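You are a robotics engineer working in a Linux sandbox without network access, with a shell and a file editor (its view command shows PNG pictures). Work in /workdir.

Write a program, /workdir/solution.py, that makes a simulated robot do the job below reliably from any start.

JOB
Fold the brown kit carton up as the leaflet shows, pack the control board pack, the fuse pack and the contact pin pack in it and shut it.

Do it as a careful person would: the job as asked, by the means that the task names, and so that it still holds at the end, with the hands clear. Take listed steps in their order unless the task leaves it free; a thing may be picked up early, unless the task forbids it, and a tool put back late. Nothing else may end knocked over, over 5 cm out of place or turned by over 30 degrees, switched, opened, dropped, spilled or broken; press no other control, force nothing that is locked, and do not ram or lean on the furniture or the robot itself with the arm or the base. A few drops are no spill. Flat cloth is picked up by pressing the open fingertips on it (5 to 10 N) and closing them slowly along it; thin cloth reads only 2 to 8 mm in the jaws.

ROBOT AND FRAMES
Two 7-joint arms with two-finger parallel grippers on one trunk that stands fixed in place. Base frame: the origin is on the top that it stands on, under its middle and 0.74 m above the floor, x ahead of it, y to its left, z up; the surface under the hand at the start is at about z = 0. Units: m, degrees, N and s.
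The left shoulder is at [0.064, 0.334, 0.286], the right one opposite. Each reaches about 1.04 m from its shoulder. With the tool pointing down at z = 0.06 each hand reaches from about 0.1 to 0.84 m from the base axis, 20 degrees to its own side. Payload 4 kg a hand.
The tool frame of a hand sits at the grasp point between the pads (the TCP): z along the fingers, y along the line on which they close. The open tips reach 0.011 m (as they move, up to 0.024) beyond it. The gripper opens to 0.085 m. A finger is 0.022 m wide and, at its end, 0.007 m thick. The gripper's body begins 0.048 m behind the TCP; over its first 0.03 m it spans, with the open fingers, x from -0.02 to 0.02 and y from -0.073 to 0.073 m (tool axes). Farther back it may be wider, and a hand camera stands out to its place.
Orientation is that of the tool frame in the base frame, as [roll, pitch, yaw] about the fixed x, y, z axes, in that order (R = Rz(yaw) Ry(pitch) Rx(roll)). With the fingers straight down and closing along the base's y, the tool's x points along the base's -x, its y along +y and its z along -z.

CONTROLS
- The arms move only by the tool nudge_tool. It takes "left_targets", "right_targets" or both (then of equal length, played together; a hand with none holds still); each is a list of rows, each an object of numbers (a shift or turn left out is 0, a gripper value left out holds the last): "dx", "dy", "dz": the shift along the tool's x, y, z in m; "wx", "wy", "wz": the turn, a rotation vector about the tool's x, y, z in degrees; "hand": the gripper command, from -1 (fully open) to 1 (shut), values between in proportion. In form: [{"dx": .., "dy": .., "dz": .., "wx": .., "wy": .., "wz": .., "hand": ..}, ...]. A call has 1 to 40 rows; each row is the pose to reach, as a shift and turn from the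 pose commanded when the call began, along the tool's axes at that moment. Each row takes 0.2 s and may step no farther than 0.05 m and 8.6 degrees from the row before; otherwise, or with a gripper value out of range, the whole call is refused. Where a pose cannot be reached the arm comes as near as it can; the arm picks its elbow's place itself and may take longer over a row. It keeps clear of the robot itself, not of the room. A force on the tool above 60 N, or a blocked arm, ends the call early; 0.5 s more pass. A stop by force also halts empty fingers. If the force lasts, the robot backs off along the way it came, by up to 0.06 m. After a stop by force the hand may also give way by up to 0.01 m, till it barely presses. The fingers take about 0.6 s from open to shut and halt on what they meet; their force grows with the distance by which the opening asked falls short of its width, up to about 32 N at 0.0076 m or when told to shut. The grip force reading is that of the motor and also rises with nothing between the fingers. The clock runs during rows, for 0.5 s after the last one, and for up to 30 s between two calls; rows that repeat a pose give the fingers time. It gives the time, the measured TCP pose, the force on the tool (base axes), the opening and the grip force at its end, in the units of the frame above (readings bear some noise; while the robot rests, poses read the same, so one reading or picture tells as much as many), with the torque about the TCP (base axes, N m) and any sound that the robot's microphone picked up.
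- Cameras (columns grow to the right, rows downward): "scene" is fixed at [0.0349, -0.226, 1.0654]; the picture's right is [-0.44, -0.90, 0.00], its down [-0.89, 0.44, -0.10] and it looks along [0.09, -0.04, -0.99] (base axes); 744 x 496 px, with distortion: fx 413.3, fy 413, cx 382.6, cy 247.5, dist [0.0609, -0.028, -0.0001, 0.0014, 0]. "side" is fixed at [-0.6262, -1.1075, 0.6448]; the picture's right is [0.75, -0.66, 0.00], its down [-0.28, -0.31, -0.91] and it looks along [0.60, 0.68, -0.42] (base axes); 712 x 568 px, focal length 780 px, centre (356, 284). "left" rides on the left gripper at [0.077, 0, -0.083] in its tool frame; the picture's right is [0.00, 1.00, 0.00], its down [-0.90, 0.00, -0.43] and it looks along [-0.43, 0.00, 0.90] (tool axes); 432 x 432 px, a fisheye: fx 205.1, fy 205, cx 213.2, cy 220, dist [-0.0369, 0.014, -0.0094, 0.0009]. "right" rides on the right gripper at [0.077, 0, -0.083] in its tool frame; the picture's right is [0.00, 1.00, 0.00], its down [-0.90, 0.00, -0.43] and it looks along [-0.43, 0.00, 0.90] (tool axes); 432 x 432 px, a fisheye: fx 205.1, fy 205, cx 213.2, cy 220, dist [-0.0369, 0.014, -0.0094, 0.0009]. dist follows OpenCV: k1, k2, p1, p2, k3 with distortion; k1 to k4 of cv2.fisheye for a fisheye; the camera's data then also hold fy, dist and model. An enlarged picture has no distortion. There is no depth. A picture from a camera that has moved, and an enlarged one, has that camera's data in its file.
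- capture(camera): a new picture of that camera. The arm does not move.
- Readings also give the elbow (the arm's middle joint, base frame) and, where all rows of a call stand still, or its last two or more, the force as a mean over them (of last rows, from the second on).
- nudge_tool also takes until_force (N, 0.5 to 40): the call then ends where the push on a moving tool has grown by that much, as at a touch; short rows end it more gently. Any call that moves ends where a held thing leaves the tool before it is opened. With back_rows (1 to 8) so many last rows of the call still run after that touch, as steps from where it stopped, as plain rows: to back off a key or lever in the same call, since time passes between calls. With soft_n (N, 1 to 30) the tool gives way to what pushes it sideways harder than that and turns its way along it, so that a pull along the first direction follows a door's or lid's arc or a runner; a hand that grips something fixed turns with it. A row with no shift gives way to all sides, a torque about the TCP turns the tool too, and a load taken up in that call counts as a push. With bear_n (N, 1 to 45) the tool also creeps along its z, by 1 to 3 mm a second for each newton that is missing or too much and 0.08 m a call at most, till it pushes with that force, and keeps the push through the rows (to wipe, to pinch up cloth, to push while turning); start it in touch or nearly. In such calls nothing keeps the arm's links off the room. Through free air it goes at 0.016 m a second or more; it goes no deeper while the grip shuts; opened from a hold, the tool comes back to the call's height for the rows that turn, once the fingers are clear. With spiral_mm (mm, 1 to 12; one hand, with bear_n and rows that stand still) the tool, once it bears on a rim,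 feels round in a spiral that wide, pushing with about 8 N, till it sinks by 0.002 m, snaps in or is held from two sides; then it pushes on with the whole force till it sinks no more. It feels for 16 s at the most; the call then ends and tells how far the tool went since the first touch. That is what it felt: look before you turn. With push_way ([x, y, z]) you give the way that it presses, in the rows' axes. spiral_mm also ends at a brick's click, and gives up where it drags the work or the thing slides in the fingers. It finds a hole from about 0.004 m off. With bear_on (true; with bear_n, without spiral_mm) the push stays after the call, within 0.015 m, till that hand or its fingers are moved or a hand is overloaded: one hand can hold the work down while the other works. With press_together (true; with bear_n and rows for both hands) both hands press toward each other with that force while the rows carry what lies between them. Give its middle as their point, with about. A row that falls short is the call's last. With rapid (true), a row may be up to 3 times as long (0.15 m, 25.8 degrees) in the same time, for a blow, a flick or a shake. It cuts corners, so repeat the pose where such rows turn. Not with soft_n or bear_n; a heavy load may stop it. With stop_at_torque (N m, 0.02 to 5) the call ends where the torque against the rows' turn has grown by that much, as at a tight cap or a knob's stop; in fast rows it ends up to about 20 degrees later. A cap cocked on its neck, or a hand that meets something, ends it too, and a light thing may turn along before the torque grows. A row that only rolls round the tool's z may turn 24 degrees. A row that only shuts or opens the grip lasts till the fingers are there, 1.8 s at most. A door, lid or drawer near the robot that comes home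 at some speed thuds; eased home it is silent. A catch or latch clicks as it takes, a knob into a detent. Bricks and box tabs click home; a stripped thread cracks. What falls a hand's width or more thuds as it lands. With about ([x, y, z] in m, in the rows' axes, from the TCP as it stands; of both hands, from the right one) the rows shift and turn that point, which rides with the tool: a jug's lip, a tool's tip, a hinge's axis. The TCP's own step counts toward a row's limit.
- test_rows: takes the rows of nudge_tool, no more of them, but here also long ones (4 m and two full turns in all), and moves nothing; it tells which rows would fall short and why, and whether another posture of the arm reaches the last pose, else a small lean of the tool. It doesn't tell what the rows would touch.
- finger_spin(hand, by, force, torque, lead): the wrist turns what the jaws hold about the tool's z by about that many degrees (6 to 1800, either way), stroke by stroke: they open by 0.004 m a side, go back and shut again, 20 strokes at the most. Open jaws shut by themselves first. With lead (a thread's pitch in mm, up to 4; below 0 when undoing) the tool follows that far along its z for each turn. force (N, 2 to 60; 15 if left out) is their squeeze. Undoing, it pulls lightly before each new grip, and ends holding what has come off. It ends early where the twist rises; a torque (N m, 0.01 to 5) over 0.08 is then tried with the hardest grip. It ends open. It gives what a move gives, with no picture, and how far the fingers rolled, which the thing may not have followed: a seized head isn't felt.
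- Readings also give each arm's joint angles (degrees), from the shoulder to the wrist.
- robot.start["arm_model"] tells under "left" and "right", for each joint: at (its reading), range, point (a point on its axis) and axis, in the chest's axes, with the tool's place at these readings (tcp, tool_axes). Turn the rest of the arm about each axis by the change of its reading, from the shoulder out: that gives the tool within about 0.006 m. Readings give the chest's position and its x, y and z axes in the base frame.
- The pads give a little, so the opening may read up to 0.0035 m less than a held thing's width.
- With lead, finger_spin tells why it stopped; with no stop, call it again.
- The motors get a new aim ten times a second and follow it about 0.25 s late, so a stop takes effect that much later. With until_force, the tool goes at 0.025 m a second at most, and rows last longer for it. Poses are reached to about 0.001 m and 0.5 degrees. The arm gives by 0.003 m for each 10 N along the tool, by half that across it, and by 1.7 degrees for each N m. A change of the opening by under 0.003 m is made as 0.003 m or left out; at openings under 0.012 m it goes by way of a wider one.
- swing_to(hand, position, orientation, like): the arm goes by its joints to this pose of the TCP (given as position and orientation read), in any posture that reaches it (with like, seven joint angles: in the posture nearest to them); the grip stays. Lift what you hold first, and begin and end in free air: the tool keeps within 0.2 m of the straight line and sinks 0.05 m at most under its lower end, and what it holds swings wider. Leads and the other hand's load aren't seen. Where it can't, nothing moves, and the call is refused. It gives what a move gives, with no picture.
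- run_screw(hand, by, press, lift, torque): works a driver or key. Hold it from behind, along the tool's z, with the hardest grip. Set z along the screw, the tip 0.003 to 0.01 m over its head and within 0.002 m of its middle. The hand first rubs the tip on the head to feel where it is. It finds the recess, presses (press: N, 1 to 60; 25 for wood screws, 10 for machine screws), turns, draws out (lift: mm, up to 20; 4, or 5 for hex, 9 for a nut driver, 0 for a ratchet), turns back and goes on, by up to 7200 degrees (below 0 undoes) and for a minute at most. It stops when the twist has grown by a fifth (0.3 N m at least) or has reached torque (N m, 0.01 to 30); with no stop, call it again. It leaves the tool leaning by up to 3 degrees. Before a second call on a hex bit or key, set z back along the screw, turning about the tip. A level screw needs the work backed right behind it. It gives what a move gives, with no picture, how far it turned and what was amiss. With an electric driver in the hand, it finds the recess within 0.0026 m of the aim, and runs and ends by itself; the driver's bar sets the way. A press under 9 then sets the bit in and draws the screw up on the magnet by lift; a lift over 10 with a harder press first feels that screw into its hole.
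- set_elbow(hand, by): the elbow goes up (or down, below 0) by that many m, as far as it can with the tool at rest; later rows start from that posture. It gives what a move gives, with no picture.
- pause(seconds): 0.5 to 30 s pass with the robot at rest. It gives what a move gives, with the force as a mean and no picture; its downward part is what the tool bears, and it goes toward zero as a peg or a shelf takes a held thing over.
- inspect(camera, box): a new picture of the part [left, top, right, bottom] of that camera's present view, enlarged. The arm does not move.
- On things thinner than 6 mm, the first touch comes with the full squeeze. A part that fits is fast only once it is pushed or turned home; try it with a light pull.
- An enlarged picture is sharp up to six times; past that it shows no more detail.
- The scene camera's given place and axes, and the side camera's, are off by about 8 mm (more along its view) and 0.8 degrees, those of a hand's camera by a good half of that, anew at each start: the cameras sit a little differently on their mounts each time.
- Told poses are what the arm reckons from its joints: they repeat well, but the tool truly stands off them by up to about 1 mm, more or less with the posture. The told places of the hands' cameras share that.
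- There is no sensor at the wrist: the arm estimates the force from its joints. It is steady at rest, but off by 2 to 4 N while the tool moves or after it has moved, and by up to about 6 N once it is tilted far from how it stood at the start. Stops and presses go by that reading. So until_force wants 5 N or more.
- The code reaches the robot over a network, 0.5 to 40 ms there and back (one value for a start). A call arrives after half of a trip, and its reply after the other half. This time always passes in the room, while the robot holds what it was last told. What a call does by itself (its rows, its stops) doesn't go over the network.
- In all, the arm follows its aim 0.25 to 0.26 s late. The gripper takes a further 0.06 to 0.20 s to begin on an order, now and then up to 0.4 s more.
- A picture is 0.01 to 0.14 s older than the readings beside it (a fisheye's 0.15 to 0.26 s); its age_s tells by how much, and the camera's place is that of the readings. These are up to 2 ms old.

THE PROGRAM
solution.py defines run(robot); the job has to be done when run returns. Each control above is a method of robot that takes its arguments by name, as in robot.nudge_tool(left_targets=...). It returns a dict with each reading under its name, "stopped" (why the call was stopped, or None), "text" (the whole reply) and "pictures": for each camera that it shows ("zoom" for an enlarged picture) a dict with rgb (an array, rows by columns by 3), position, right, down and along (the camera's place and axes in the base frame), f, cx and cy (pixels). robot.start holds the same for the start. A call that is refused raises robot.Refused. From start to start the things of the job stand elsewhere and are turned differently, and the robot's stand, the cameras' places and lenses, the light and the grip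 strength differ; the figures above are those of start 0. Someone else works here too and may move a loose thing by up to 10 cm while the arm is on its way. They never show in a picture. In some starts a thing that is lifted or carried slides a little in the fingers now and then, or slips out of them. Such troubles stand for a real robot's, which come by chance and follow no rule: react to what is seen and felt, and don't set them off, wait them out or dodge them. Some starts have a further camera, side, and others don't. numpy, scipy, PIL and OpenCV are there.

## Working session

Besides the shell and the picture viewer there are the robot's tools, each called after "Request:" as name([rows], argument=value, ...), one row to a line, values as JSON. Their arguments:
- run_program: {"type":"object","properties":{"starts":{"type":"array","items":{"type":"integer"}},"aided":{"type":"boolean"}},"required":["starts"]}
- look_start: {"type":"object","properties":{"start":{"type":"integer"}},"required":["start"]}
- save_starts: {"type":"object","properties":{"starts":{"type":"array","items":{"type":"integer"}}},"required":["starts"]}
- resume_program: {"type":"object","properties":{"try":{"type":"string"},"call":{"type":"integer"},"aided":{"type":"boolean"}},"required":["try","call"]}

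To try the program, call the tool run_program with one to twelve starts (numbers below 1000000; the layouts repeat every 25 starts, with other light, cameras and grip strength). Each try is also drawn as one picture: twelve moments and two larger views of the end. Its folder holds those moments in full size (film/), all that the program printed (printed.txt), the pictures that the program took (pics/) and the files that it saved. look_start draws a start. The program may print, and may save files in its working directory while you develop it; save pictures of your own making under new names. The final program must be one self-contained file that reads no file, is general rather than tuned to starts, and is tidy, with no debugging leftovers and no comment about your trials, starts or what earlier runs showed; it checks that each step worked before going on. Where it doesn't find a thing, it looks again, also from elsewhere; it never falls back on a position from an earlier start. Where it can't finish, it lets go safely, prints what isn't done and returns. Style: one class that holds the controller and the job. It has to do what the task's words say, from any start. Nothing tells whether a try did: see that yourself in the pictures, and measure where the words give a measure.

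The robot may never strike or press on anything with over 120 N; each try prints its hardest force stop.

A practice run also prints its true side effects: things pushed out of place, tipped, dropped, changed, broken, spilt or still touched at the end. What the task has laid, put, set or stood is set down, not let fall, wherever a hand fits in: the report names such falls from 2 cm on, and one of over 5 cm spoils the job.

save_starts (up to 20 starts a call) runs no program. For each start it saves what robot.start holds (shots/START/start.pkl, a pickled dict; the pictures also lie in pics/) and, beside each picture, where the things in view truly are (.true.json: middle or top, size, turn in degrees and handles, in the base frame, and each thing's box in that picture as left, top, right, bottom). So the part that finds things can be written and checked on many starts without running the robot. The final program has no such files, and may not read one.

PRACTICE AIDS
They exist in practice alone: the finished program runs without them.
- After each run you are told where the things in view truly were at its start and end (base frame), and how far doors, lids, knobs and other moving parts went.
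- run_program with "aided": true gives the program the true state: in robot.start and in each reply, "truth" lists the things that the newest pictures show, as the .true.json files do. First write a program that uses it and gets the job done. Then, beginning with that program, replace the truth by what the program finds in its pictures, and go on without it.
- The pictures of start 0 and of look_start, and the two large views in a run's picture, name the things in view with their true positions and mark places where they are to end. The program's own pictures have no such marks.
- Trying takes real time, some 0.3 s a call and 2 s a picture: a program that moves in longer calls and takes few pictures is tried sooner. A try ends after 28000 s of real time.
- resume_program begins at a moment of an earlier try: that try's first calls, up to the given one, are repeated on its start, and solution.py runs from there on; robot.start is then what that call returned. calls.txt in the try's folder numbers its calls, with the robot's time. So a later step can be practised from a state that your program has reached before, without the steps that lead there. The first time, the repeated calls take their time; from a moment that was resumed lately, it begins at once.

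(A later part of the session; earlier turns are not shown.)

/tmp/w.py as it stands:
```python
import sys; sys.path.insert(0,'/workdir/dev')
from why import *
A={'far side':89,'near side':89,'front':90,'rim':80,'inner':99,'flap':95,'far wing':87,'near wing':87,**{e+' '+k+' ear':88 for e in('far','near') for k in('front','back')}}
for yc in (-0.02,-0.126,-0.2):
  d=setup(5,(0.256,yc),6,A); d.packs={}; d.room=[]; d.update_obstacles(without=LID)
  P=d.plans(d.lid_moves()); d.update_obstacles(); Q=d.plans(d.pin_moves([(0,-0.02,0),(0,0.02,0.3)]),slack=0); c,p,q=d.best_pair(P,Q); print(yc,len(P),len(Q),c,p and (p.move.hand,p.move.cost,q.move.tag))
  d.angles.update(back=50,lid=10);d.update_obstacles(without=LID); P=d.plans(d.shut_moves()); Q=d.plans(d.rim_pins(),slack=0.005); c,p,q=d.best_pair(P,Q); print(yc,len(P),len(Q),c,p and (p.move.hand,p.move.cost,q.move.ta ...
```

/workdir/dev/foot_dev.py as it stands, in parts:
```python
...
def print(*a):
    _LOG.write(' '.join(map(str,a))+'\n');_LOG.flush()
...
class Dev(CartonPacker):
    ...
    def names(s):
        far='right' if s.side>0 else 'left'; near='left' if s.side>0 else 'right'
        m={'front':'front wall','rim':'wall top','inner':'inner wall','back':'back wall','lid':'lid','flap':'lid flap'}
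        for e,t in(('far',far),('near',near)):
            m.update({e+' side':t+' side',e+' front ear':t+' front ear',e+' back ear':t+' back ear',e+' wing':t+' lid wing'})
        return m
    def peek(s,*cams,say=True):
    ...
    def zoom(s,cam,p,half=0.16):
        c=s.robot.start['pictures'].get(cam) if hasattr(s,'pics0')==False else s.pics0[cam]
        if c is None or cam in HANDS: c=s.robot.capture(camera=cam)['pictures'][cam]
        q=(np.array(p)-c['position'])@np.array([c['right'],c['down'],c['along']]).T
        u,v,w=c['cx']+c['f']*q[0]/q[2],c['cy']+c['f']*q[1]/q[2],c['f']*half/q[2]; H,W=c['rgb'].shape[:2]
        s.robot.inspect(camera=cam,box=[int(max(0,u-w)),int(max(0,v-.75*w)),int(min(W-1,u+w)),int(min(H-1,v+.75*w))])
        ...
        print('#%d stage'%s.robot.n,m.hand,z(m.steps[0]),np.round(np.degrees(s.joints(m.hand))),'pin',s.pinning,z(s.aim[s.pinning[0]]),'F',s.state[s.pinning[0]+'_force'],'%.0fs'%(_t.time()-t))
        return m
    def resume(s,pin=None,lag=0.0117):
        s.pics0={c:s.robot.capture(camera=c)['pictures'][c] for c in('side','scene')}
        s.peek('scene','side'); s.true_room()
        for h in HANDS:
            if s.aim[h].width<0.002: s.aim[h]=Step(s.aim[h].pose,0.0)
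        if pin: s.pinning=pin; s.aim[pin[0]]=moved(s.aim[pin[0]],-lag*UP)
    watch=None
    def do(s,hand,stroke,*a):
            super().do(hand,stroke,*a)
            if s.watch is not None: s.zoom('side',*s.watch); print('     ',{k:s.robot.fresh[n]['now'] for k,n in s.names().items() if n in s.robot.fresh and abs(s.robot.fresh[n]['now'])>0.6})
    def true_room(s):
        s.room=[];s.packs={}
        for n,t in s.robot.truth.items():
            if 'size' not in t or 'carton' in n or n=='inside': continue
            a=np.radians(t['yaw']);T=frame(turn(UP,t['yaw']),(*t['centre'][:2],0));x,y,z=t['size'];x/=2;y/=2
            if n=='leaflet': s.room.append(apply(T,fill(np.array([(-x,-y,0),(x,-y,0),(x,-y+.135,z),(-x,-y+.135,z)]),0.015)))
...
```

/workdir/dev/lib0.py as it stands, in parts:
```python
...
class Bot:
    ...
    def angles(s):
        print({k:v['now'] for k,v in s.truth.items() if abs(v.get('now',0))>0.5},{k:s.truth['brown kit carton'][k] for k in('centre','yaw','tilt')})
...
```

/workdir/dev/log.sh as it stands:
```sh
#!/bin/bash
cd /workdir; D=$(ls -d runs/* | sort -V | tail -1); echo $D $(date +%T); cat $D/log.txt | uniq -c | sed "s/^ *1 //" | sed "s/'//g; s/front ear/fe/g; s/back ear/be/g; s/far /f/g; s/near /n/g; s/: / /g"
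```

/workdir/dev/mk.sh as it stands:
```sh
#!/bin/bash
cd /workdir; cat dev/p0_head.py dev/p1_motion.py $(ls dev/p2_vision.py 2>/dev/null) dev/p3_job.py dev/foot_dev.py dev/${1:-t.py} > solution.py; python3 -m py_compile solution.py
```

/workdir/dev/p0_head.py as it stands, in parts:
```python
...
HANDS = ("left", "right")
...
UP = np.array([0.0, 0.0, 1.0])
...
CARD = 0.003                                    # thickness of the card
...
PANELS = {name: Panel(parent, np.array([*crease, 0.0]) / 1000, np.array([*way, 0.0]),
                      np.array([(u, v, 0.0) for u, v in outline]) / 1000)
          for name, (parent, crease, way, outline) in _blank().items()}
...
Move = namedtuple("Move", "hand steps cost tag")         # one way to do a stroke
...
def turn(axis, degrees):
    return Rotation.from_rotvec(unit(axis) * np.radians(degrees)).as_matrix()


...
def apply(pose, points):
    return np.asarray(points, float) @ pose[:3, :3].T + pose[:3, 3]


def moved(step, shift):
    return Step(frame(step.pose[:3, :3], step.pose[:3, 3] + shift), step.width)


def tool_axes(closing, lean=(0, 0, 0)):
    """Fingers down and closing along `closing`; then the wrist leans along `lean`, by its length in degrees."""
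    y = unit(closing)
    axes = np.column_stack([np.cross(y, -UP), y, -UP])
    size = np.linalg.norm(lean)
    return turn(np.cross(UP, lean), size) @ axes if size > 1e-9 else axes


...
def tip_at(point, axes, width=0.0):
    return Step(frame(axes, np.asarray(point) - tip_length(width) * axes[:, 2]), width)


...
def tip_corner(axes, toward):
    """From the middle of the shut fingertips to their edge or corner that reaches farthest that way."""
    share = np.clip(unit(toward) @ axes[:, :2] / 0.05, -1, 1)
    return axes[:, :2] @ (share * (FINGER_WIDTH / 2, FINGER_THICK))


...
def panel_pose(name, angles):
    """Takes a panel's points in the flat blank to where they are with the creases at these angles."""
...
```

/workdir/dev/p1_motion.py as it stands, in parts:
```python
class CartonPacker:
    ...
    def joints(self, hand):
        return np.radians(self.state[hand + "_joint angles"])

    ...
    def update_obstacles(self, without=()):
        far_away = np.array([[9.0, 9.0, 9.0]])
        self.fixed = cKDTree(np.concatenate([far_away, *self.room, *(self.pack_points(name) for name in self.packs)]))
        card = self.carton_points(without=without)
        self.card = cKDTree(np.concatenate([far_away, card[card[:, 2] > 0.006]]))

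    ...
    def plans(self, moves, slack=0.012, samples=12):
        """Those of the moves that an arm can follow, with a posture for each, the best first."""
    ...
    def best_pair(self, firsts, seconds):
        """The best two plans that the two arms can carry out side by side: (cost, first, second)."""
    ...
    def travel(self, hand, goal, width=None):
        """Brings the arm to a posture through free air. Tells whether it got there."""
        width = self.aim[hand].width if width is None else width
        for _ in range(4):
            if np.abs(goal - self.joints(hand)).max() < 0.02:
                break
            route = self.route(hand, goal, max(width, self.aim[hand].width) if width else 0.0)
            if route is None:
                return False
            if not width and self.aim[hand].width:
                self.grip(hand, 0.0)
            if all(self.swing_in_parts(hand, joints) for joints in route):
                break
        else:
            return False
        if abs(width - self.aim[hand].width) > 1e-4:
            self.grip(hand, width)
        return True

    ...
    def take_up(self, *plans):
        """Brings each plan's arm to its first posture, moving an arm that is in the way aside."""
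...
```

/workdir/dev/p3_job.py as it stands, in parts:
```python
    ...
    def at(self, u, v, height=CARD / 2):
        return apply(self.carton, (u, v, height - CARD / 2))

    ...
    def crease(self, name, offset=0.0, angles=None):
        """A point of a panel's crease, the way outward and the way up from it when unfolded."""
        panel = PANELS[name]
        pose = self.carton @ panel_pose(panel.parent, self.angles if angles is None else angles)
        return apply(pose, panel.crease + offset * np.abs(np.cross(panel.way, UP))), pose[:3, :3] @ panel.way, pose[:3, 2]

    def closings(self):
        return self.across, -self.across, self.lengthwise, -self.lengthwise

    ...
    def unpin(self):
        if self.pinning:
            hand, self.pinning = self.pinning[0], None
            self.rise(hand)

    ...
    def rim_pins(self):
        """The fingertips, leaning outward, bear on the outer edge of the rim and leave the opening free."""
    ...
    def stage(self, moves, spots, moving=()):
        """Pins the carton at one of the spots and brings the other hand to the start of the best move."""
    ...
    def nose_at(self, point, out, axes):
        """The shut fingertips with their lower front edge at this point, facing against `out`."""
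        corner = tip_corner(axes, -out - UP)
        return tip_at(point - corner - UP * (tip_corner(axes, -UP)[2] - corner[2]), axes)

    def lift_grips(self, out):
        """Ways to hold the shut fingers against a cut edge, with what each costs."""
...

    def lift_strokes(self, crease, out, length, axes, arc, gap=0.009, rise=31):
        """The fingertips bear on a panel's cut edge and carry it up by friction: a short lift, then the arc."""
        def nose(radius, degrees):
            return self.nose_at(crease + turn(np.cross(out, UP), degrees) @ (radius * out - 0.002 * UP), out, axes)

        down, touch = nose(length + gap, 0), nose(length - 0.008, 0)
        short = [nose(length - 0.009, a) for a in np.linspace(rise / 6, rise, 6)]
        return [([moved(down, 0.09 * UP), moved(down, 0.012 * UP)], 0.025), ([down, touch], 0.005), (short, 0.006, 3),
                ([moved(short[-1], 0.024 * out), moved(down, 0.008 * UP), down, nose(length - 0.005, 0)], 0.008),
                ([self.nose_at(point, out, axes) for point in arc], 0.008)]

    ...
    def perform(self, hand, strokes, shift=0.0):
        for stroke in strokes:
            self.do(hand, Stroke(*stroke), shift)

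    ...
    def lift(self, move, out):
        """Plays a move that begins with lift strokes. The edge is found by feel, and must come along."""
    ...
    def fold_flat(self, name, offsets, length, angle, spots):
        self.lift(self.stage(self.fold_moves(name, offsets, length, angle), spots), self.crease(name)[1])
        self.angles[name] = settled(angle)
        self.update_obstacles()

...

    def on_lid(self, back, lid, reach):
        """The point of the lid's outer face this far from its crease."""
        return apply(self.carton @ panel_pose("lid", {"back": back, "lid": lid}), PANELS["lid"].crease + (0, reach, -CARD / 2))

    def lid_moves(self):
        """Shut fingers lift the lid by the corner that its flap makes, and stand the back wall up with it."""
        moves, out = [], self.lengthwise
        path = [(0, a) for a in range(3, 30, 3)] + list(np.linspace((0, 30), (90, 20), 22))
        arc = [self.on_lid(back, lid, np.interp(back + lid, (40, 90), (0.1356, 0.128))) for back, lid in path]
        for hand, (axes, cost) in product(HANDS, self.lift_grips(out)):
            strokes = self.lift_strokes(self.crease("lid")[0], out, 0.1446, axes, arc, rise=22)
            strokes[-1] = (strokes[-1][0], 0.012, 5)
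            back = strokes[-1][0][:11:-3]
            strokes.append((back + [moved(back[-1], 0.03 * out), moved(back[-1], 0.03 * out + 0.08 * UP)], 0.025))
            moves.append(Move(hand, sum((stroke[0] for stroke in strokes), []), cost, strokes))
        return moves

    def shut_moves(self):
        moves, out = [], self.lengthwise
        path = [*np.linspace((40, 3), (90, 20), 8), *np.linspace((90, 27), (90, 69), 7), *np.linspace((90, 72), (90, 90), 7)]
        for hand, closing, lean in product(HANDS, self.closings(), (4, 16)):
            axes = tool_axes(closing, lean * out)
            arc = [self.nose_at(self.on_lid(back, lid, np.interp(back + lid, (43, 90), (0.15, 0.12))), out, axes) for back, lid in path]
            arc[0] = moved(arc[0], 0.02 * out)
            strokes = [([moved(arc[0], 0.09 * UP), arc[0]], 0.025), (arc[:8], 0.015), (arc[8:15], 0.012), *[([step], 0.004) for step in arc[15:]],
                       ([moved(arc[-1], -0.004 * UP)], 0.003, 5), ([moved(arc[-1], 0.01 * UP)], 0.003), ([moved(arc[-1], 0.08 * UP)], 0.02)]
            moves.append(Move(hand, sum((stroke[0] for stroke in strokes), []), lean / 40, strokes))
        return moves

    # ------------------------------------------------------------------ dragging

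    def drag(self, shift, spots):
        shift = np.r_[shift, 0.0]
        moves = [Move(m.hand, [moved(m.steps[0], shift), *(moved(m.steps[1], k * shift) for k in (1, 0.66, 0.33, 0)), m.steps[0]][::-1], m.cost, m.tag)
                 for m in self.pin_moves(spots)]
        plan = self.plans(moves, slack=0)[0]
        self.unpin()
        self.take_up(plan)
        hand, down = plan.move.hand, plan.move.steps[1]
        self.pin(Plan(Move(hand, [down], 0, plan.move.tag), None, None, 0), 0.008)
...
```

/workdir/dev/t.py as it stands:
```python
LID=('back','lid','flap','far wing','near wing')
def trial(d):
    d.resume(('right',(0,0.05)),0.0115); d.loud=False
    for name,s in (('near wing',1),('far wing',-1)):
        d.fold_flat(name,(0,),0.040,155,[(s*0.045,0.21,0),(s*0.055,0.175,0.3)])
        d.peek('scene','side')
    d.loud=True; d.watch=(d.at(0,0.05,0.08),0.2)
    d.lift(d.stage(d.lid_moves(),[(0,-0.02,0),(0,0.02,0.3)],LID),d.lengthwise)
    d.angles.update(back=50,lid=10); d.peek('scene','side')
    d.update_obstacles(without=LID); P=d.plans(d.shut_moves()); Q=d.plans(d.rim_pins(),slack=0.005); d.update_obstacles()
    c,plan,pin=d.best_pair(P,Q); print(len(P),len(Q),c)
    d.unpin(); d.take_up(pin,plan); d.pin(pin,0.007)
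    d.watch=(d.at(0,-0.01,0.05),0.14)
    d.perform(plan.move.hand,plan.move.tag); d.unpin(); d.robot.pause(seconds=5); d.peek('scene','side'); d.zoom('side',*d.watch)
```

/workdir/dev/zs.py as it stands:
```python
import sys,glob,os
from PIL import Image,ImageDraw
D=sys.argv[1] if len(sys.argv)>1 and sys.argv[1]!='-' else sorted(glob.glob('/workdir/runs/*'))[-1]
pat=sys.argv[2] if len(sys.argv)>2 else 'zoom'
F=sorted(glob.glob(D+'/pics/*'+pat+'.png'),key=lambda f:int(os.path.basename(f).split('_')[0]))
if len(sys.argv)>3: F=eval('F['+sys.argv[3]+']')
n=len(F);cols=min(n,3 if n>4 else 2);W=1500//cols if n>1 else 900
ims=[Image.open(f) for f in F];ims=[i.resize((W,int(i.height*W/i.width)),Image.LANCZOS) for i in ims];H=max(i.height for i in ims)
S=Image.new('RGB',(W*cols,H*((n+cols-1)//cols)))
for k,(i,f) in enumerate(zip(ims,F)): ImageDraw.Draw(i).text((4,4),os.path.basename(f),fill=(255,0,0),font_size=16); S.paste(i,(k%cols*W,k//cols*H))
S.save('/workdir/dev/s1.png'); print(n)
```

View /workdir/dev/s1.png

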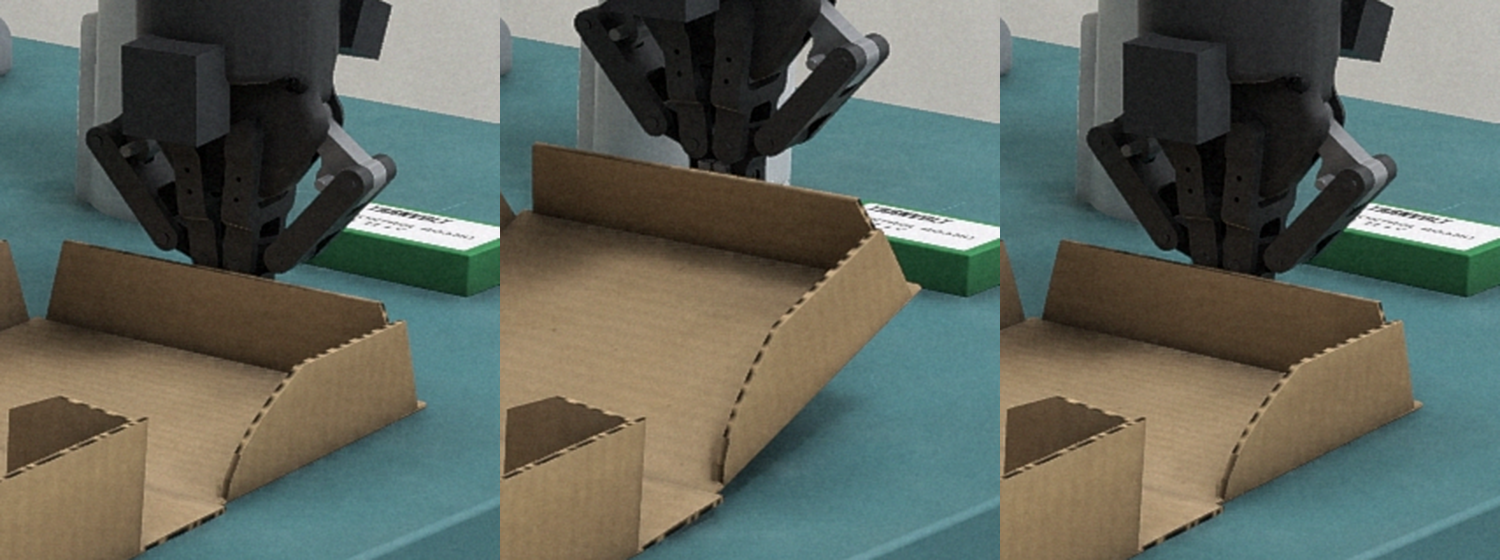

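```bash
cd /workdir; sed -i 's/axes, arc, rise=22)/axes, arc, rise=31)/' dev/p3_job.py; python3 - <<'E'
p='dev/p1_motion.py'; s=open(p).read()
s=s.replace('''        for _ in range(4):
            if np.abs(goal - self.joints(hand)).max() < 0.02:''','''        for _ in range(2):
            if np.abs(goal - self.joints(hand)).max() < 0.02:''')
open(p,'w').write(s)
p='dev/foot_dev.py'; s=open(p).read()
s=s.replace("if s.watch is not None: s.zoom('side',*s.watch); print('     ',{k:s.robot.fresh[n]['now'] for k,n in s.names().items() if n in s.robot.fresh and abs(s.robot.fresh[n]['now'])>0.6})",
"if s.watch is not None: s.zoom('side',*s.watch); print('     ',{k:s.robot.fresh[n]['now'] for k,n in s.names().items() if n in s.robot.fresh and (k in s.show if s.show else abs(s.robot.fresh[n]['now'])>0.6)})")
s=s.replace("    watch=None\n","    watch=None; show=()\n")
open(p,'w').write(s)
E
sed -i "s/d.loud=True; d.watch/d.loud=True; d.show=LID; d.watch/" dev/t.py; dev/mk.sh
```

```text
(no output)
```

Request:
resume_program(try="runs/046_start5", call=249, aided=true)

```text
start 5: the program ran to its end; ended at 690 s after 107 calls; force stops 0; side effects: none; picture: runs/049_start5/film.png
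truly, at the start (base frame, m): brown kit carton middle [0.224, -0.134, 0.002], turned -3.0 degrees; control board pack middle [0.197, 0.263, 0.01], turned 39.0 degrees; brown kit carton inside top [0.224, -0.132, 0.003], turned -3.0 degrees; fuse pack middle [0.318, 0.268, 0.009], turned -61.0 degrees; contact pin pack middle [0.278, -0.442, 0.009], turned 5.0 degrees; brown kit carton right lid wing middle [0.34, 0.059, 0.002], turned to 0.0 degrees (shut 90.0, open 0.0); brown kit carton right back ear middle [0.344, -0.04, 0.002], turned to 0.0 degrees (shut 90.0, open 0.0); brown kit carton right front ear middle [0.333, -0.243, 0.002], turned to -0.0 degrees (shut 90.0, open 0.0); brown kit carton right side middle [0.339, -0.14, 0.002], turned to 0.0 degrees (shut 90.0, open 0.0); brown kit carton lid middle [0.234, 0.062, 0.002], turned to 0.0 degrees (shut 90.0, open 0.0); brown kit carton back wall middle [0.229, -0.034, 0.002], turned to -0.0 degrees (shut 90.0, open 0.0); brown kit carton lid flap middle [0.239, 0.153, 0.002], turned to 0.0 degrees (shut 90.0, open 0.0); brown kit carton inner wall middle [0.215, -0.289, 0.002], turned to 0.0 degrees (shut 90.0, open 0.0); brown kit carton wall top middle [0.217, -0.262, 0.002], turned to -0.0 degrees (shut 90.0, open 0.0); brown kit carton front wall middle [0.218, -0.235, 0.002], turned to -0.0 degrees (shut 90.0, open 0.0); brown kit carton left lid wing middle [0.129, 0.071, 0.002], turned to 0.0 degrees (shut 90.0, open 0.0)
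truly, at the end (base frame, m): brown kit carton middle [0.257, -0.126, 0.002], turned 6.0 degrees; control board pack middle [0.197, 0.314, 0.01], turned 4.0 degrees; fuse pack middle [0.332, 0.285, 0.009], turned -63.0 degrees; contact pin pack middle [0.278, -0.442, 0.009], turned 5.0 degrees; brown kit carton wall top middle [0.266, -0.2, 0.05], turned to 79.6 degrees (shut 90.0, open 0.0); brown kit carton right front ear middle [0.328, -0.192, 0.026], turned to 89.6 degrees (shut 90.0, open 0.0); brown kit carton front wall middle [0.266, -0.203, 0.026], turned to 89.5 degrees (shut 90.0, open 0.0); brown kit carton inner wall middle [0.265, -0.196, 0.027], turned to 99.4 degrees (shut 90.0, open 0.0); brown kit carton right side middle [0.349, -0.116, 0.026], turned to 88.7 degrees (shut 90.0, open 0.0); brown kit carton left side middle [0.166, -0.137, 0.026], turned to 88.7 degrees (shut 90.0, open 0.0); brown kit carton left back ear middle [0.184, -0.058, 0.026], turned to 83.5 degrees (shut 90.0, open 0.0); brown kit carton right back ear middle [0.313, -0.043, 0.026], turned to 83.5 degrees (shut 90.0, open 0.0); brown kit carton back wall middle [0.246, -0.027, 0.006], turned to 10.2 degrees (shut 90.0, open 0.0); brown kit carton lid middle [0.236, 0.061, 0.041], turned to 15.1 degrees (shut 90.0, open 0.0); brown kit carton right lid wing middle [0.323, 0.066, 0.058], turned to 88.7 degrees (shut 90.0, open 0.0); brown kit carton left lid wing middle [0.15, 0.046, 0.058], turned to 88.4 degrees (shut 90.0, open 0.0)
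truly, parts that move: brown kit carton right lid wing turns from 90 (shut) to 0 (open) degrees: 0 at the start, 0 to 150.2 on the way, 88.7 at the end; brown kit carton right back ear turns from 90 (shut) to 0 (open) degrees: 0 at the start, 0 to 83.6 on the way, 83.5 at the end; brown kit carton right front ear turns from 90 (shut) to 0 (open) degrees: -0 at the start, -0 to 90.4 on the way, 89.6 at the end; brown kit carton right side turns from 90 (shut) to 0 (open) degrees: 0 at the start, 0 to 88.8 on the way, 88.7 at the end; brown kit carton lid turns from 90 (shut) to 0 (open) degrees: 0 at the start, -0.2 to 29 on the way, 15.1 at the end; brown kit carton back wall turns from 90 (shut) to 0 (open) degrees: -0 at the start, -0.2 to 10.7 on the way, 10.2 at the end; brown kit carton lid flap turns from 90 (shut) to 0 (open) degrees: 0 at the start, 0 to 98.7 on the way, 93.3 at the end; brown kit carton inner wall turns from 90 (shut) to 0 (open) degrees: 0 at the start, 0 to 99.4 on the way, 99.4 at the end
```

```bash
cd /workdir; dev/log.sh | cut -c1-170 | tail -45; python3 dev/zs.py - zoom -9:
```

```text
      {lid -0.0, flap 94.0}
  #49 t613 l tip [ -0.6 279.5   1. ] lag [-0.4  7.   0.9] F [ 5. 12.  6.] w 0.0 
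      {lid -0.1, flap 98.6}
  #51 t614 l tip [ -0.7 279.5   0.9] lag [-0.6  5.4  0.8] F [3. 9. 4.] w 0.0 
  #52 t618 l tip [ -1.6 260.4  70.6] lag [-1.5  5.6  0.3] F [-1.  9.  5.] w 0.0 
      {lid 29.0, flap 98.6}
  #55 t625 l tip [ -0.2 279.5   1. ] lag [-0.2  1.9  0.9] F [3. 4. 2.] w 0.0 
      {lid 7.8, flap 94.5}
  #58 t634 l tip [ -0.1  47.2 171.4] lag [-0.1 -0.6  0.5] F [ 1. -1.  0.] w 0.0 
      {back 10.7, lid 15.4}
  #61 t644 l tip [ -0.1 269.4 181.5] lag [-0.1  0.2  0.1] F [ 1. -1. -0.] w 0.0 
      {back 10.1, flap 93.3}
#64 t644 TRUE [ 0.2578 -0.127 ] 6.2 {front 89.5, rim 79.8, inner 99.2, back 10.1, flap 93.3, fside 88.7, ffe 89.6, fbe 83.5, nside 88.7, nfe 89.6, nbe 83.5}
46 45 5.085015874181578
  #65 t646 r tip [-6.5 -9.6 90.1] lag [-0.9  0.1  0.2] F [ 0.  0. -1.] w 0.0 
  #68 t657 r tip [ 39.8 -82.6  59.2] lag [-0.1  0.1 -0.1] F [ 2. -2. -2.] w 0.0 
  #69 t658 r tip [ 40.1 -83.3  45.3] lag [ 0.2 -0.8  4.9] F [ 2. -5. 15.] w 0.0 
  #70 t660 l tip [  0.3 251.  135.2] lag [ 0.3  0.2 -0.1] F [-0. -0. -0.] w 0.0 
      {lid 15.0, flap 93.3, fwing 88.7, nwing 88.4}
  #72 t663 l tip [  0.1  43.4 164.2] lag [ 0.1 -0.5 -0.3] F [-1.  1.  0.] w 0.0 
      {back 10.1, lid 15.0}
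  #74 t667 l tip [ -0.6 -28.4  95.7] lag [-0.6 -0.4  0.1] F [ 0.  0. -0.] w 0.0 
      {back 10.1, lid 15.0}
  #76 t668 l tip [  0.  -30.5  90.3] lag [ 0.  -0.3  0.6] F [-1. -0. -0.] w 0.0 
      {back 10.1, lid 15.0}
  #78 t669 l tip [ -0.1 -32.   83.8] lag [-0.2  0.1  0.1] F [-1. -0.  1.] w 0.0 
      {back 10.1, lid 15.0}
  #80 t670 l tip [ -0.3 -33.3  77.7] lag [-0.3  0.3  0.1] F [-1.  1.  1.] w 0.0 
      {back 10.1, lid 15.0}
  #82 t671 l tip [  0.4 -35.3  71.3] lag [ 0.4 -0.4 -0.1] F [-1.  0.  0.] w 0.0 
      {back 10.1, lid 15.0}
  #84 t672 l tip [ -0.1 -35.3  65.3] lag [-0.1  0.4  0.1] F [-0.  1.  1.] w 0.0 
      {back 10.1, lid 15.0}
  #86 t672 l tip [  0.2 -35.6  59.1] lag [0.1 0.7 0.1] F [-1. -2.  1.] w 0.0 
      {back 10.1, lid 15.0}
  #88 t673 l tip [ -0.2 -36.6  52.5] lag [-0.3 -0.  -0.2] F [-1.  0.  0.] w 0.0 
      {back 10.1, lid 15.0}
  #90 t674 l tip [ -0.2 -36.3  49. ] lag [-0.2  0.3  0.3] F [-1.  0.  0.] w 0.0 
      {back 10.1, lid 15.0}
  #93 t682 l tip [ -0.4 -36.2  62.9] lag [-0.4  0.4  0.2] F [-1. -1. -1.] w 0.0 
      {back 10.1, lid 15.0}
  #95 t683 l tip [ -0.  -36.3 132.9] lag [-0.   0.2  0.2] F [-1. -1.  0.] w 0.0 
      {back 10.1, lid 15.0}
  #97 t684 r tip [ 39.1 -82.4  89.5] lag [-0.8  0.3 -0.4] F [ 1. -2. -2.] w 0.0 
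#100 t684 TRUE [ 0.2572 -0.1264] 6.4 {front 89.5, rim 79.6, inner 99.4, back 10.2, lid 15.1, fside 88.7, ffe 89.6, fbe 83.5, nside 88.7, nfe 89.6, nbe 83.5}
9
```

View /workdir/dev/s1.png

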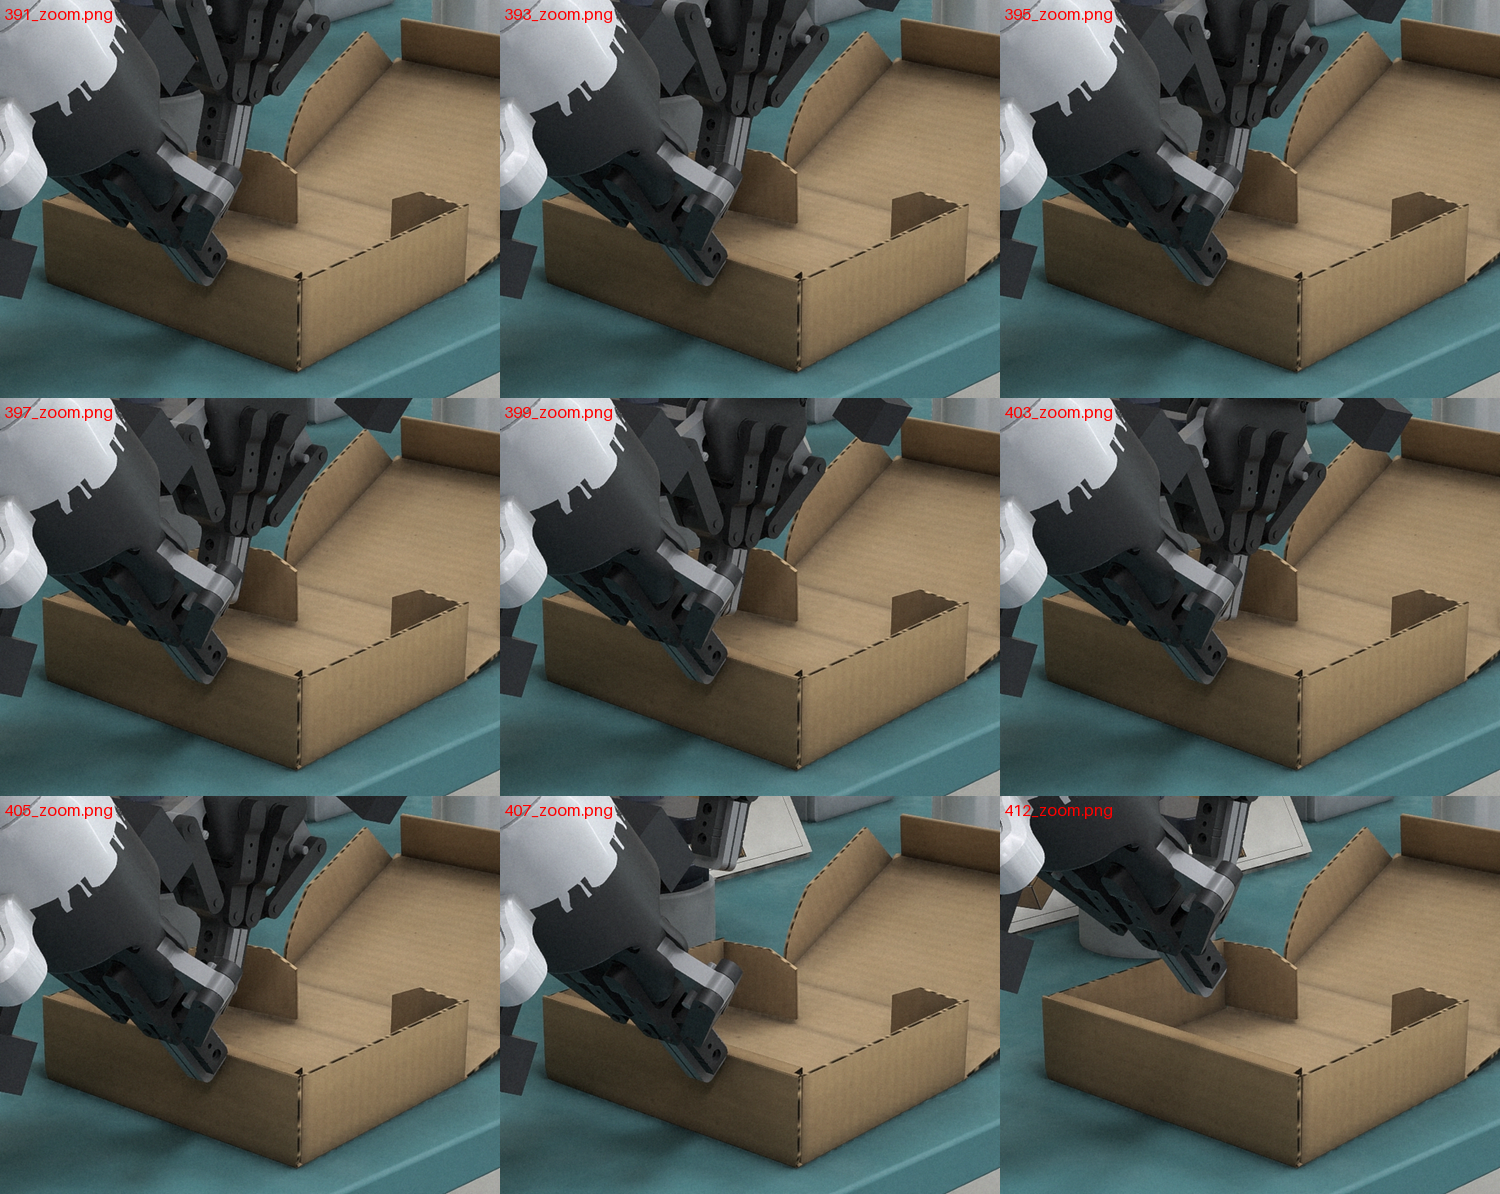

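```bash
cd /workdir; python3 - <<'E'
p='dev/p3_job.py'; s=open(p).read()
s=s.replace('''            strokes[-1] = (strokes[-1][0], 0.012, 5)
            back = strokes[-1][0][:11:-3]
''','''            steps = strokes.pop()[0]
            strokes += [(steps[:9], 0.012), *[(steps[k:k + 4], 0.012) for k in range(9, 29, 4)], (steps[29:], 0.012, 5)]
            back = steps[:11:-3]
''')
open(p,'w').write(s)
E
cat > dev/t.py <<'E'
LID=('back','lid','flap','far wing','near wing')
def trial(d):
    d.resume(('right',(0,0.05)),0.0115); d.loud=True; d.show=LID; d.watch=(d.at(0,0.09,0.1),0.2)
    d.lift(d.stage(d.lid_moves(),[(0,-0.02,0),(0,0.02,0.3)],LID),d.lengthwise)
    d.peek('scene','side')
E
dev/mk.sh
```

```text
(no output)
```

Request:
resume_program(try="runs/046_start5", call=249, aided=true)

```text
start 5: the program ran to its end; ended at 559 s after 38 calls; force stops 0; side effects: kit is still touched; picture: runs/050_start5/film.png
truly, at the start (base frame, m): brown kit carton middle [0.224, -0.134, 0.002], turned -3.0 degrees; control board pack middle [0.197, 0.263, 0.01], turned 39.0 degrees; brown kit carton inside top [0.224, -0.132, 0.003], turned -3.0 degrees; fuse pack middle [0.318, 0.268, 0.009], turned -61.0 degrees; contact pin pack middle [0.278, -0.442, 0.009], turned 5.0 degrees; brown kit carton right lid wing middle [0.34, 0.059, 0.002], turned to 0.0 degrees (shut 90.0, open 0.0); brown kit carton right back ear middle [0.344, -0.04, 0.002], turned to 0.0 degrees (shut 90.0, open 0.0); brown kit carton right front ear middle [0.333, -0.243, 0.002], turned to -0.0 degrees (shut 90.0, open 0.0); brown kit carton right side middle [0.339, -0.14, 0.002], turned to 0.0 degrees (shut 90.0, open 0.0); brown kit carton lid middle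 [0.234, 0.062, 0.002], turned to 0.0 degrees (shut 90.0, open 0.0); brown kit carton back wall middle [0.229, -0.034, 0.002], turned to -0.0 degrees (shut 90.0, open 0.0); brown kit carton lid flap middle [0.239, 0.153, 0.002], turned to 0.0 degrees (shut 90.0, open 0.0); brown kit carton inner wall middle [0.215, -0.289, 0.002], turned to 0.0 degrees (shut 90.0, open 0.0); brown kit carton wall top middle [0.217, -0.262, 0.002], turned to -0.0 degrees (shut 90.0, open 0.0); brown kit carton front wall middle [0.218, -0.235, 0.002], turned to -0.0 degrees (shut 90.0, open 0.0); brown kit carton left lid wing middle [0.129, 0.071, 0.002], turned to 0.0 degrees (shut 90.0, open 0.0)
truly, at the end (base frame, m): brown kit carton middle [0.256, -0.126, 0.001], turned 6.0 degrees; control board pack middle [0.197, 0.314, 0.01], turned 4.0 degrees; brown kit carton inside top [0.255, -0.125, 0.003], turned 6.0 degrees; fuse pack middle [0.332, 0.285, 0.009], turned -63.0 degrees; contact pin pack middle [0.278, -0.442, 0.009], turned 5.0 degrees; brown kit carton inner wall middle [0.263, -0.196, 0.027], turned to 99.1 degrees (shut 90.0, open 0.0); brown kit carton front wall middle [0.264, -0.203, 0.026], turned to 89.5 degrees (shut 90.0, open 0.0); brown kit carton wall top middle [0.264, -0.2, 0.05], turned to 79.9 degrees (shut 90.0, open 0.0); brown kit carton right front ear middle [0.326, -0.193, 0.026], turned to 89.6 degrees (shut 90.0, open 0.0); brown kit carton right side middle [0.347, -0.116, 0.026], turned to 88.7 degrees (shut 90.0, open 0.0); brown kit carton left side middle [0.164, -0.137, 0.026], turned to 88.7 degrees (shut 90.0, open 0.0); brown kit carton right back ear middle [0.312, -0.043, 0.026], turned to 83.5 degrees (shut 90.0, open 0.0);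 brown kit carton left back ear middle [0.182, -0.058, 0.026], turned to 83.5 degrees (shut 90.0, open 0.0); brown kit carton back wall middle [0.245, -0.027, 0.005], turned to 7.3 degrees (shut 90.0, open 0.0); brown kit carton lid flap middle [0.228, 0.119, 0.081], turned to 93.6 degrees (shut 90.0, open 0.0); brown kit carton lid middle [0.235, 0.062, 0.036], turned to 15.9 degrees (shut 90.0, open 0.0)
truly, parts that move: brown kit carton right lid wing turns from 90 (shut) to 0 (open) degrees: 0 at the start, 0 to 0 on the way, 0 at the end; brown kit carton right back ear turns from 90 (shut) to 0 (open) degrees: 0 at the start, 0 to 84.1 on the way, 83.5 at the end; brown kit carton right front ear turns from 90 (shut) to 0 (open) degrees: -0 at the start, -0 to 89.6 on the way, 89.6 at the end; brown kit carton right side turns from 90 (shut) to 0 (open) degrees: 0 at the start, 0 to 88.8 on the way, 88.7 at the end; brown kit carton lid turns from 90 (shut) to 0 (open) degrees: 0 at the start, -0.2 to 56.2 on the way, 15.9 at the end; brown kit carton back wall turns from 90 (shut) to 0 (open) degrees: -0 at the start, -0 to 37 on the way, 7.3 at the end; brown kit carton lid flap turns from 90 (shut) to 0 (open) degrees: 0 at the start, 0 to 98.5 on the way, 93.6 at the end; brown kit carton inner wall turns from 90 (shut) to 0 (open) degrees: 0 at the start, 0 to 99.1 on the way, 99.1 at the end
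```

```bash
cd /workdir; dev/log.sh | cut -c1-170 | tail -22; python3 dev/zs.py - zoom -9:
```

```text
  #14 t526 l tip [ -0.6 280.1   0.9] lag [-0.5  5.2  0.4] F [1. 9. 6.] w 0.0 
  #15 t530 l tip [ -1.8 261.1  71.1] lag [-1.7  5.5  0.5] F [-1.  8.  4.] w 0.0 
      {lid 28.2, flap 98.5}
  #18 t537 l tip [ -0.5 279.2   1. ] lag [-0.4  1.6  0.5] F [-1.  4.  5.] w 0.0 
      {back 0.1, lid 6.9, flap 94.9}
  #20 t540 l tip [  0.  260.   62.5] lag [ 0.   0.5 -0. ] F [-1.  1. -0.] w 0.0 
      {back 7.7, lid 22.4, flap 94.9}
  #22 t542 l tip [ -0.2 239.4 101.8] lag [-0.2  0.1  0.4] F [1. 0. 0.] w 0.0 
      {lid 28.5, flap 94.4}
  #24 t544 l tip [ -0.1 206.2 136.9] lag [-0.1  0.2  0.4] F [-0.  1. -0.] w 0.0 
      {lid 38.4, flap 94.4}
  #26 t546 l tip [ -0.2 165.2 160.9] lag [-0.2  0.4 -0.3] F [0. 0. 1.] w 0.0 
      {lid 48.9, flap 94.4}
  #28 t547 l tip [ -0.1 118.5 173.7] lag [-0.  -0.3  0.1] F [ 1. -1.  0.] w 0.0 
      {back 37.0, lid 56.2, flap 94.4}
  #30 t548 l tip [ -0.5  71.3 174.6] lag [-0.5 -0.1 -0.3] F [-0. -1.  1.] w 0.0 
      {back 7.8, lid 16.0}
  #32 t550 l tip [ -0.2  47.6 170.4] lag [-0.2 -0.2 -0.5] F [-0. -1.  1.] w 0.0 
      {back 7.8, lid 16.0}
  #35 t559 l tip [ -0.1 269.5 181.8] lag [-0.1  0.3  0.4] F [ 0. -2.  0.] w 0.0 
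      {back 7.3, flap 93.6}
#38 t559 TRUE [ 0.2558 -0.1264] 6.4 {front 89.5, rim 79.9, inner 99.1, back 7.3, flap 93.6, fside 88.7, ffe 89.6, fbe 83.5, nside 88.7, nfe 89.6, nbe 83.5}
9
```

View /workdir/dev/s1.png

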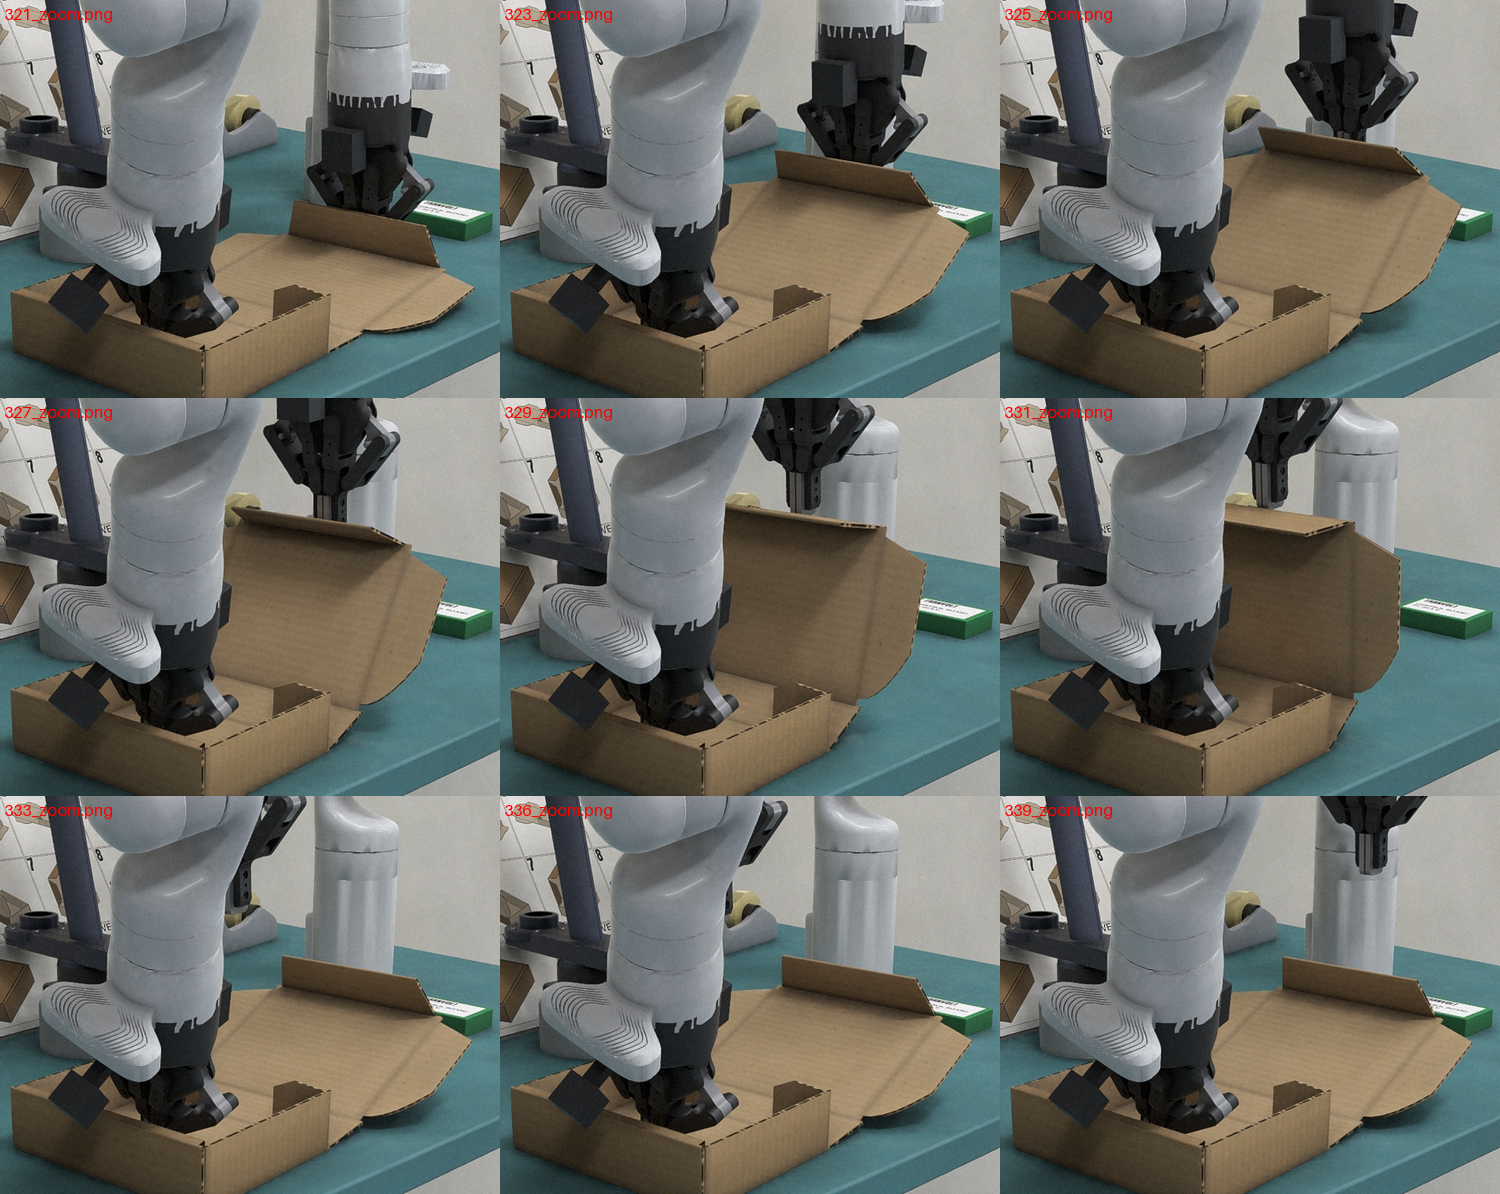

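```bash
cd /workdir; python3 - <<'E'
p='dev/p3_job.py'; s=open(p).read()
a=s.index("    def on_lid("); b=s.index("    # ------------------------------------------------------------------ dragging")
s=s[:a]+'''    def lid_moves(self):
        """Shut fingers lift the lid by the corner that its flap makes, slide down its back and stand the back wall up."""
        moves, out = [], self.lengthwise
        hinge = self.crease("lid")[0]
        arc = [hinge + turn(np.cross(out, UP), a) @ (0.1356 * out - CARD / 2 * UP) for a in range(3, 28, 3)]
        for hand, (axes, cost) in product(HANDS, self.lift_grips(out)):
            def nose(v, height, lean):
                return self.nose_at(self.at(0, v, height), out, turn(np.cross(UP, out), lean) @ axes)

            strokes = self.lift_strokes(hinge, out, 0.1446, axes, arc)
            strokes += [([nose(*way) for way in ((0.228, 0.095, 0), (0.195, 0.122, 0), (0.154, 0.138, 6), (0.107, 0.138, 14))], 0.015),
                        ([nose(*way) for way in ((0.080, 0.122, 20), (0.070, 0.098, 24))], 0.012),
                        ([nose(*way) for way in ((0.074, 0.068, 26), (0.076, 0.042, 26))], 0.008, 5),
                        ([nose(*way) for way in ((0.11, 0.04, 26), (0.15, 0.04, 26), (0.21, 0.05, 26), (0.24, 0.1, 26))], 0.015)]
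            moves.append(Move(hand, sum((stroke[0] for stroke in strokes), []), cost, strokes))
        return moves

    def shut_moves(self):
        """Shut fingers stand the back wall up again, then slide forward on the lid as they press it down."""
        moves, out = [], self.lengthwise
        for hand, closing, lean in product(HANDS, self.closings(), (16, 28)):
            axes = tool_axes(closing, lean * out)

            def on_lid(angle, reach):
                pose = self.carton @ panel_pose("lid", {"back": 90, "lid": angle})
                return tip_at(apply(pose, PANELS["lid"].crease + (0, reach, -CARD / 2)) - tip_corner(axes, pose[:3, 2]), axes)

            behind = [self.nose_at(self.at(0, v, height), out, axes) for v, height in ((0.23, 0.1), (0.19, 0.05), (0.13, 0.042), (0.078, 0.045))]
            over = [on_lid(*way) for way in ((30, 0.01), (42, 0.025), (54, 0.045), (64, 0.06), (72, 0.074), (76, 0.082), (80, 0.09), (85, 0.10), (90, 0.11))]
            strokes = [(behind, 0.015), (over[:2], 0.006), *[([step], 0.005) for step in over[2:]],
                       ([moved(over[-1], -0.005 * UP)], 0.003, 5), ([moved(over[-1], 0.01 * UP)], 0.003), ([moved(over[-1], 0.08 * UP)], 0.02)]
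            moves.append(Move(hand, sum((stroke[0] for stroke in strokes), []), abs(lean - 28) / 40, strokes))
        return moves

'''+s[b:]
s=s.replace("def lift_strokes(self, crease, out, length, axes, arc, gap=0.009, rise=31):","def lift_strokes(self, crease, out, length, axes, arc, gap=0.009):").replace("np.linspace(rise / 6, rise, 6)","np.linspace(5, 31, 6)")
open(p,'w').write(s)
E
cat > dev/t.py <<'E'
LID=('back','lid','flap','far wing','near wing')
def trial(d):
    d.resume(('right',(0,0.05)),0.0115); d.loud=False
    for name,s in (('near wing',1),('far wing',-1)):
        d.fold_flat(name,(0,),0.040,155,[(s*0.045,0.21,0),(s*0.055,0.175,0.3)])
        d.peek('scene','side')
    d.loud=True; d.show=LID; d.watch=(d.at(0,0.05,0.08),0.2)
    d.lift(d.stage(d.lid_moves(),[(0,-0.02,0),(0,0.02,0.3)],LID),d.lengthwise)
    d.angles.update(back=50,lid=25); d.peek('scene','side')
    d.update_obstacles(without=LID); P=d.plans(d.shut_moves()); Q=d.plans(d.rim_pins(),slack=0.005); d.update_obstacles()
    c,plan,pin=d.best_pair(P,Q); print(len(P),len(Q),c)
    d.unpin(); d.take_up(pin,plan); d.pin(pin,0.007)
    d.watch=(d.at(0,0.01,0.05),0.14)
    d.perform(plan.move.hand,plan.move.tag); d.unpin(); d.robot.pause(seconds=5); d.peek('scene','side'); d.zoom('side',*d.watch)
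E
dev/mk.sh; sed -i 's/lid=10/lid=25/' /tmp/w.py; python3 /tmp/w.py
```

```text
-0.02 74 629 10.208336674907203 ('left', 4.35, (0, -0.02))
-0.02 11 90 inf None
-0.126 109 570 6.3141476502757605 ('left', 0.35, (0, -0.02))
-0.126 22 45 inf None
-0.2 127 480 4.704738709777816 ('left', 0.1, (0, -0.02))
-0.2 35 36 3.671612742352885 ('left', 0.3, (0.04, -0.078), 1.1600000000000001)
```

```bash
cd /workdir; sed -i "s/^    d.loud=True; d.show=LID;/    d.drag((0,-0.075),[(0,0.05,0)]); d.peek('scene','side')\n    d.loud=True; d.show=LID;/" dev/t.py; dev/mk.sh
```

```text
(no output)
```

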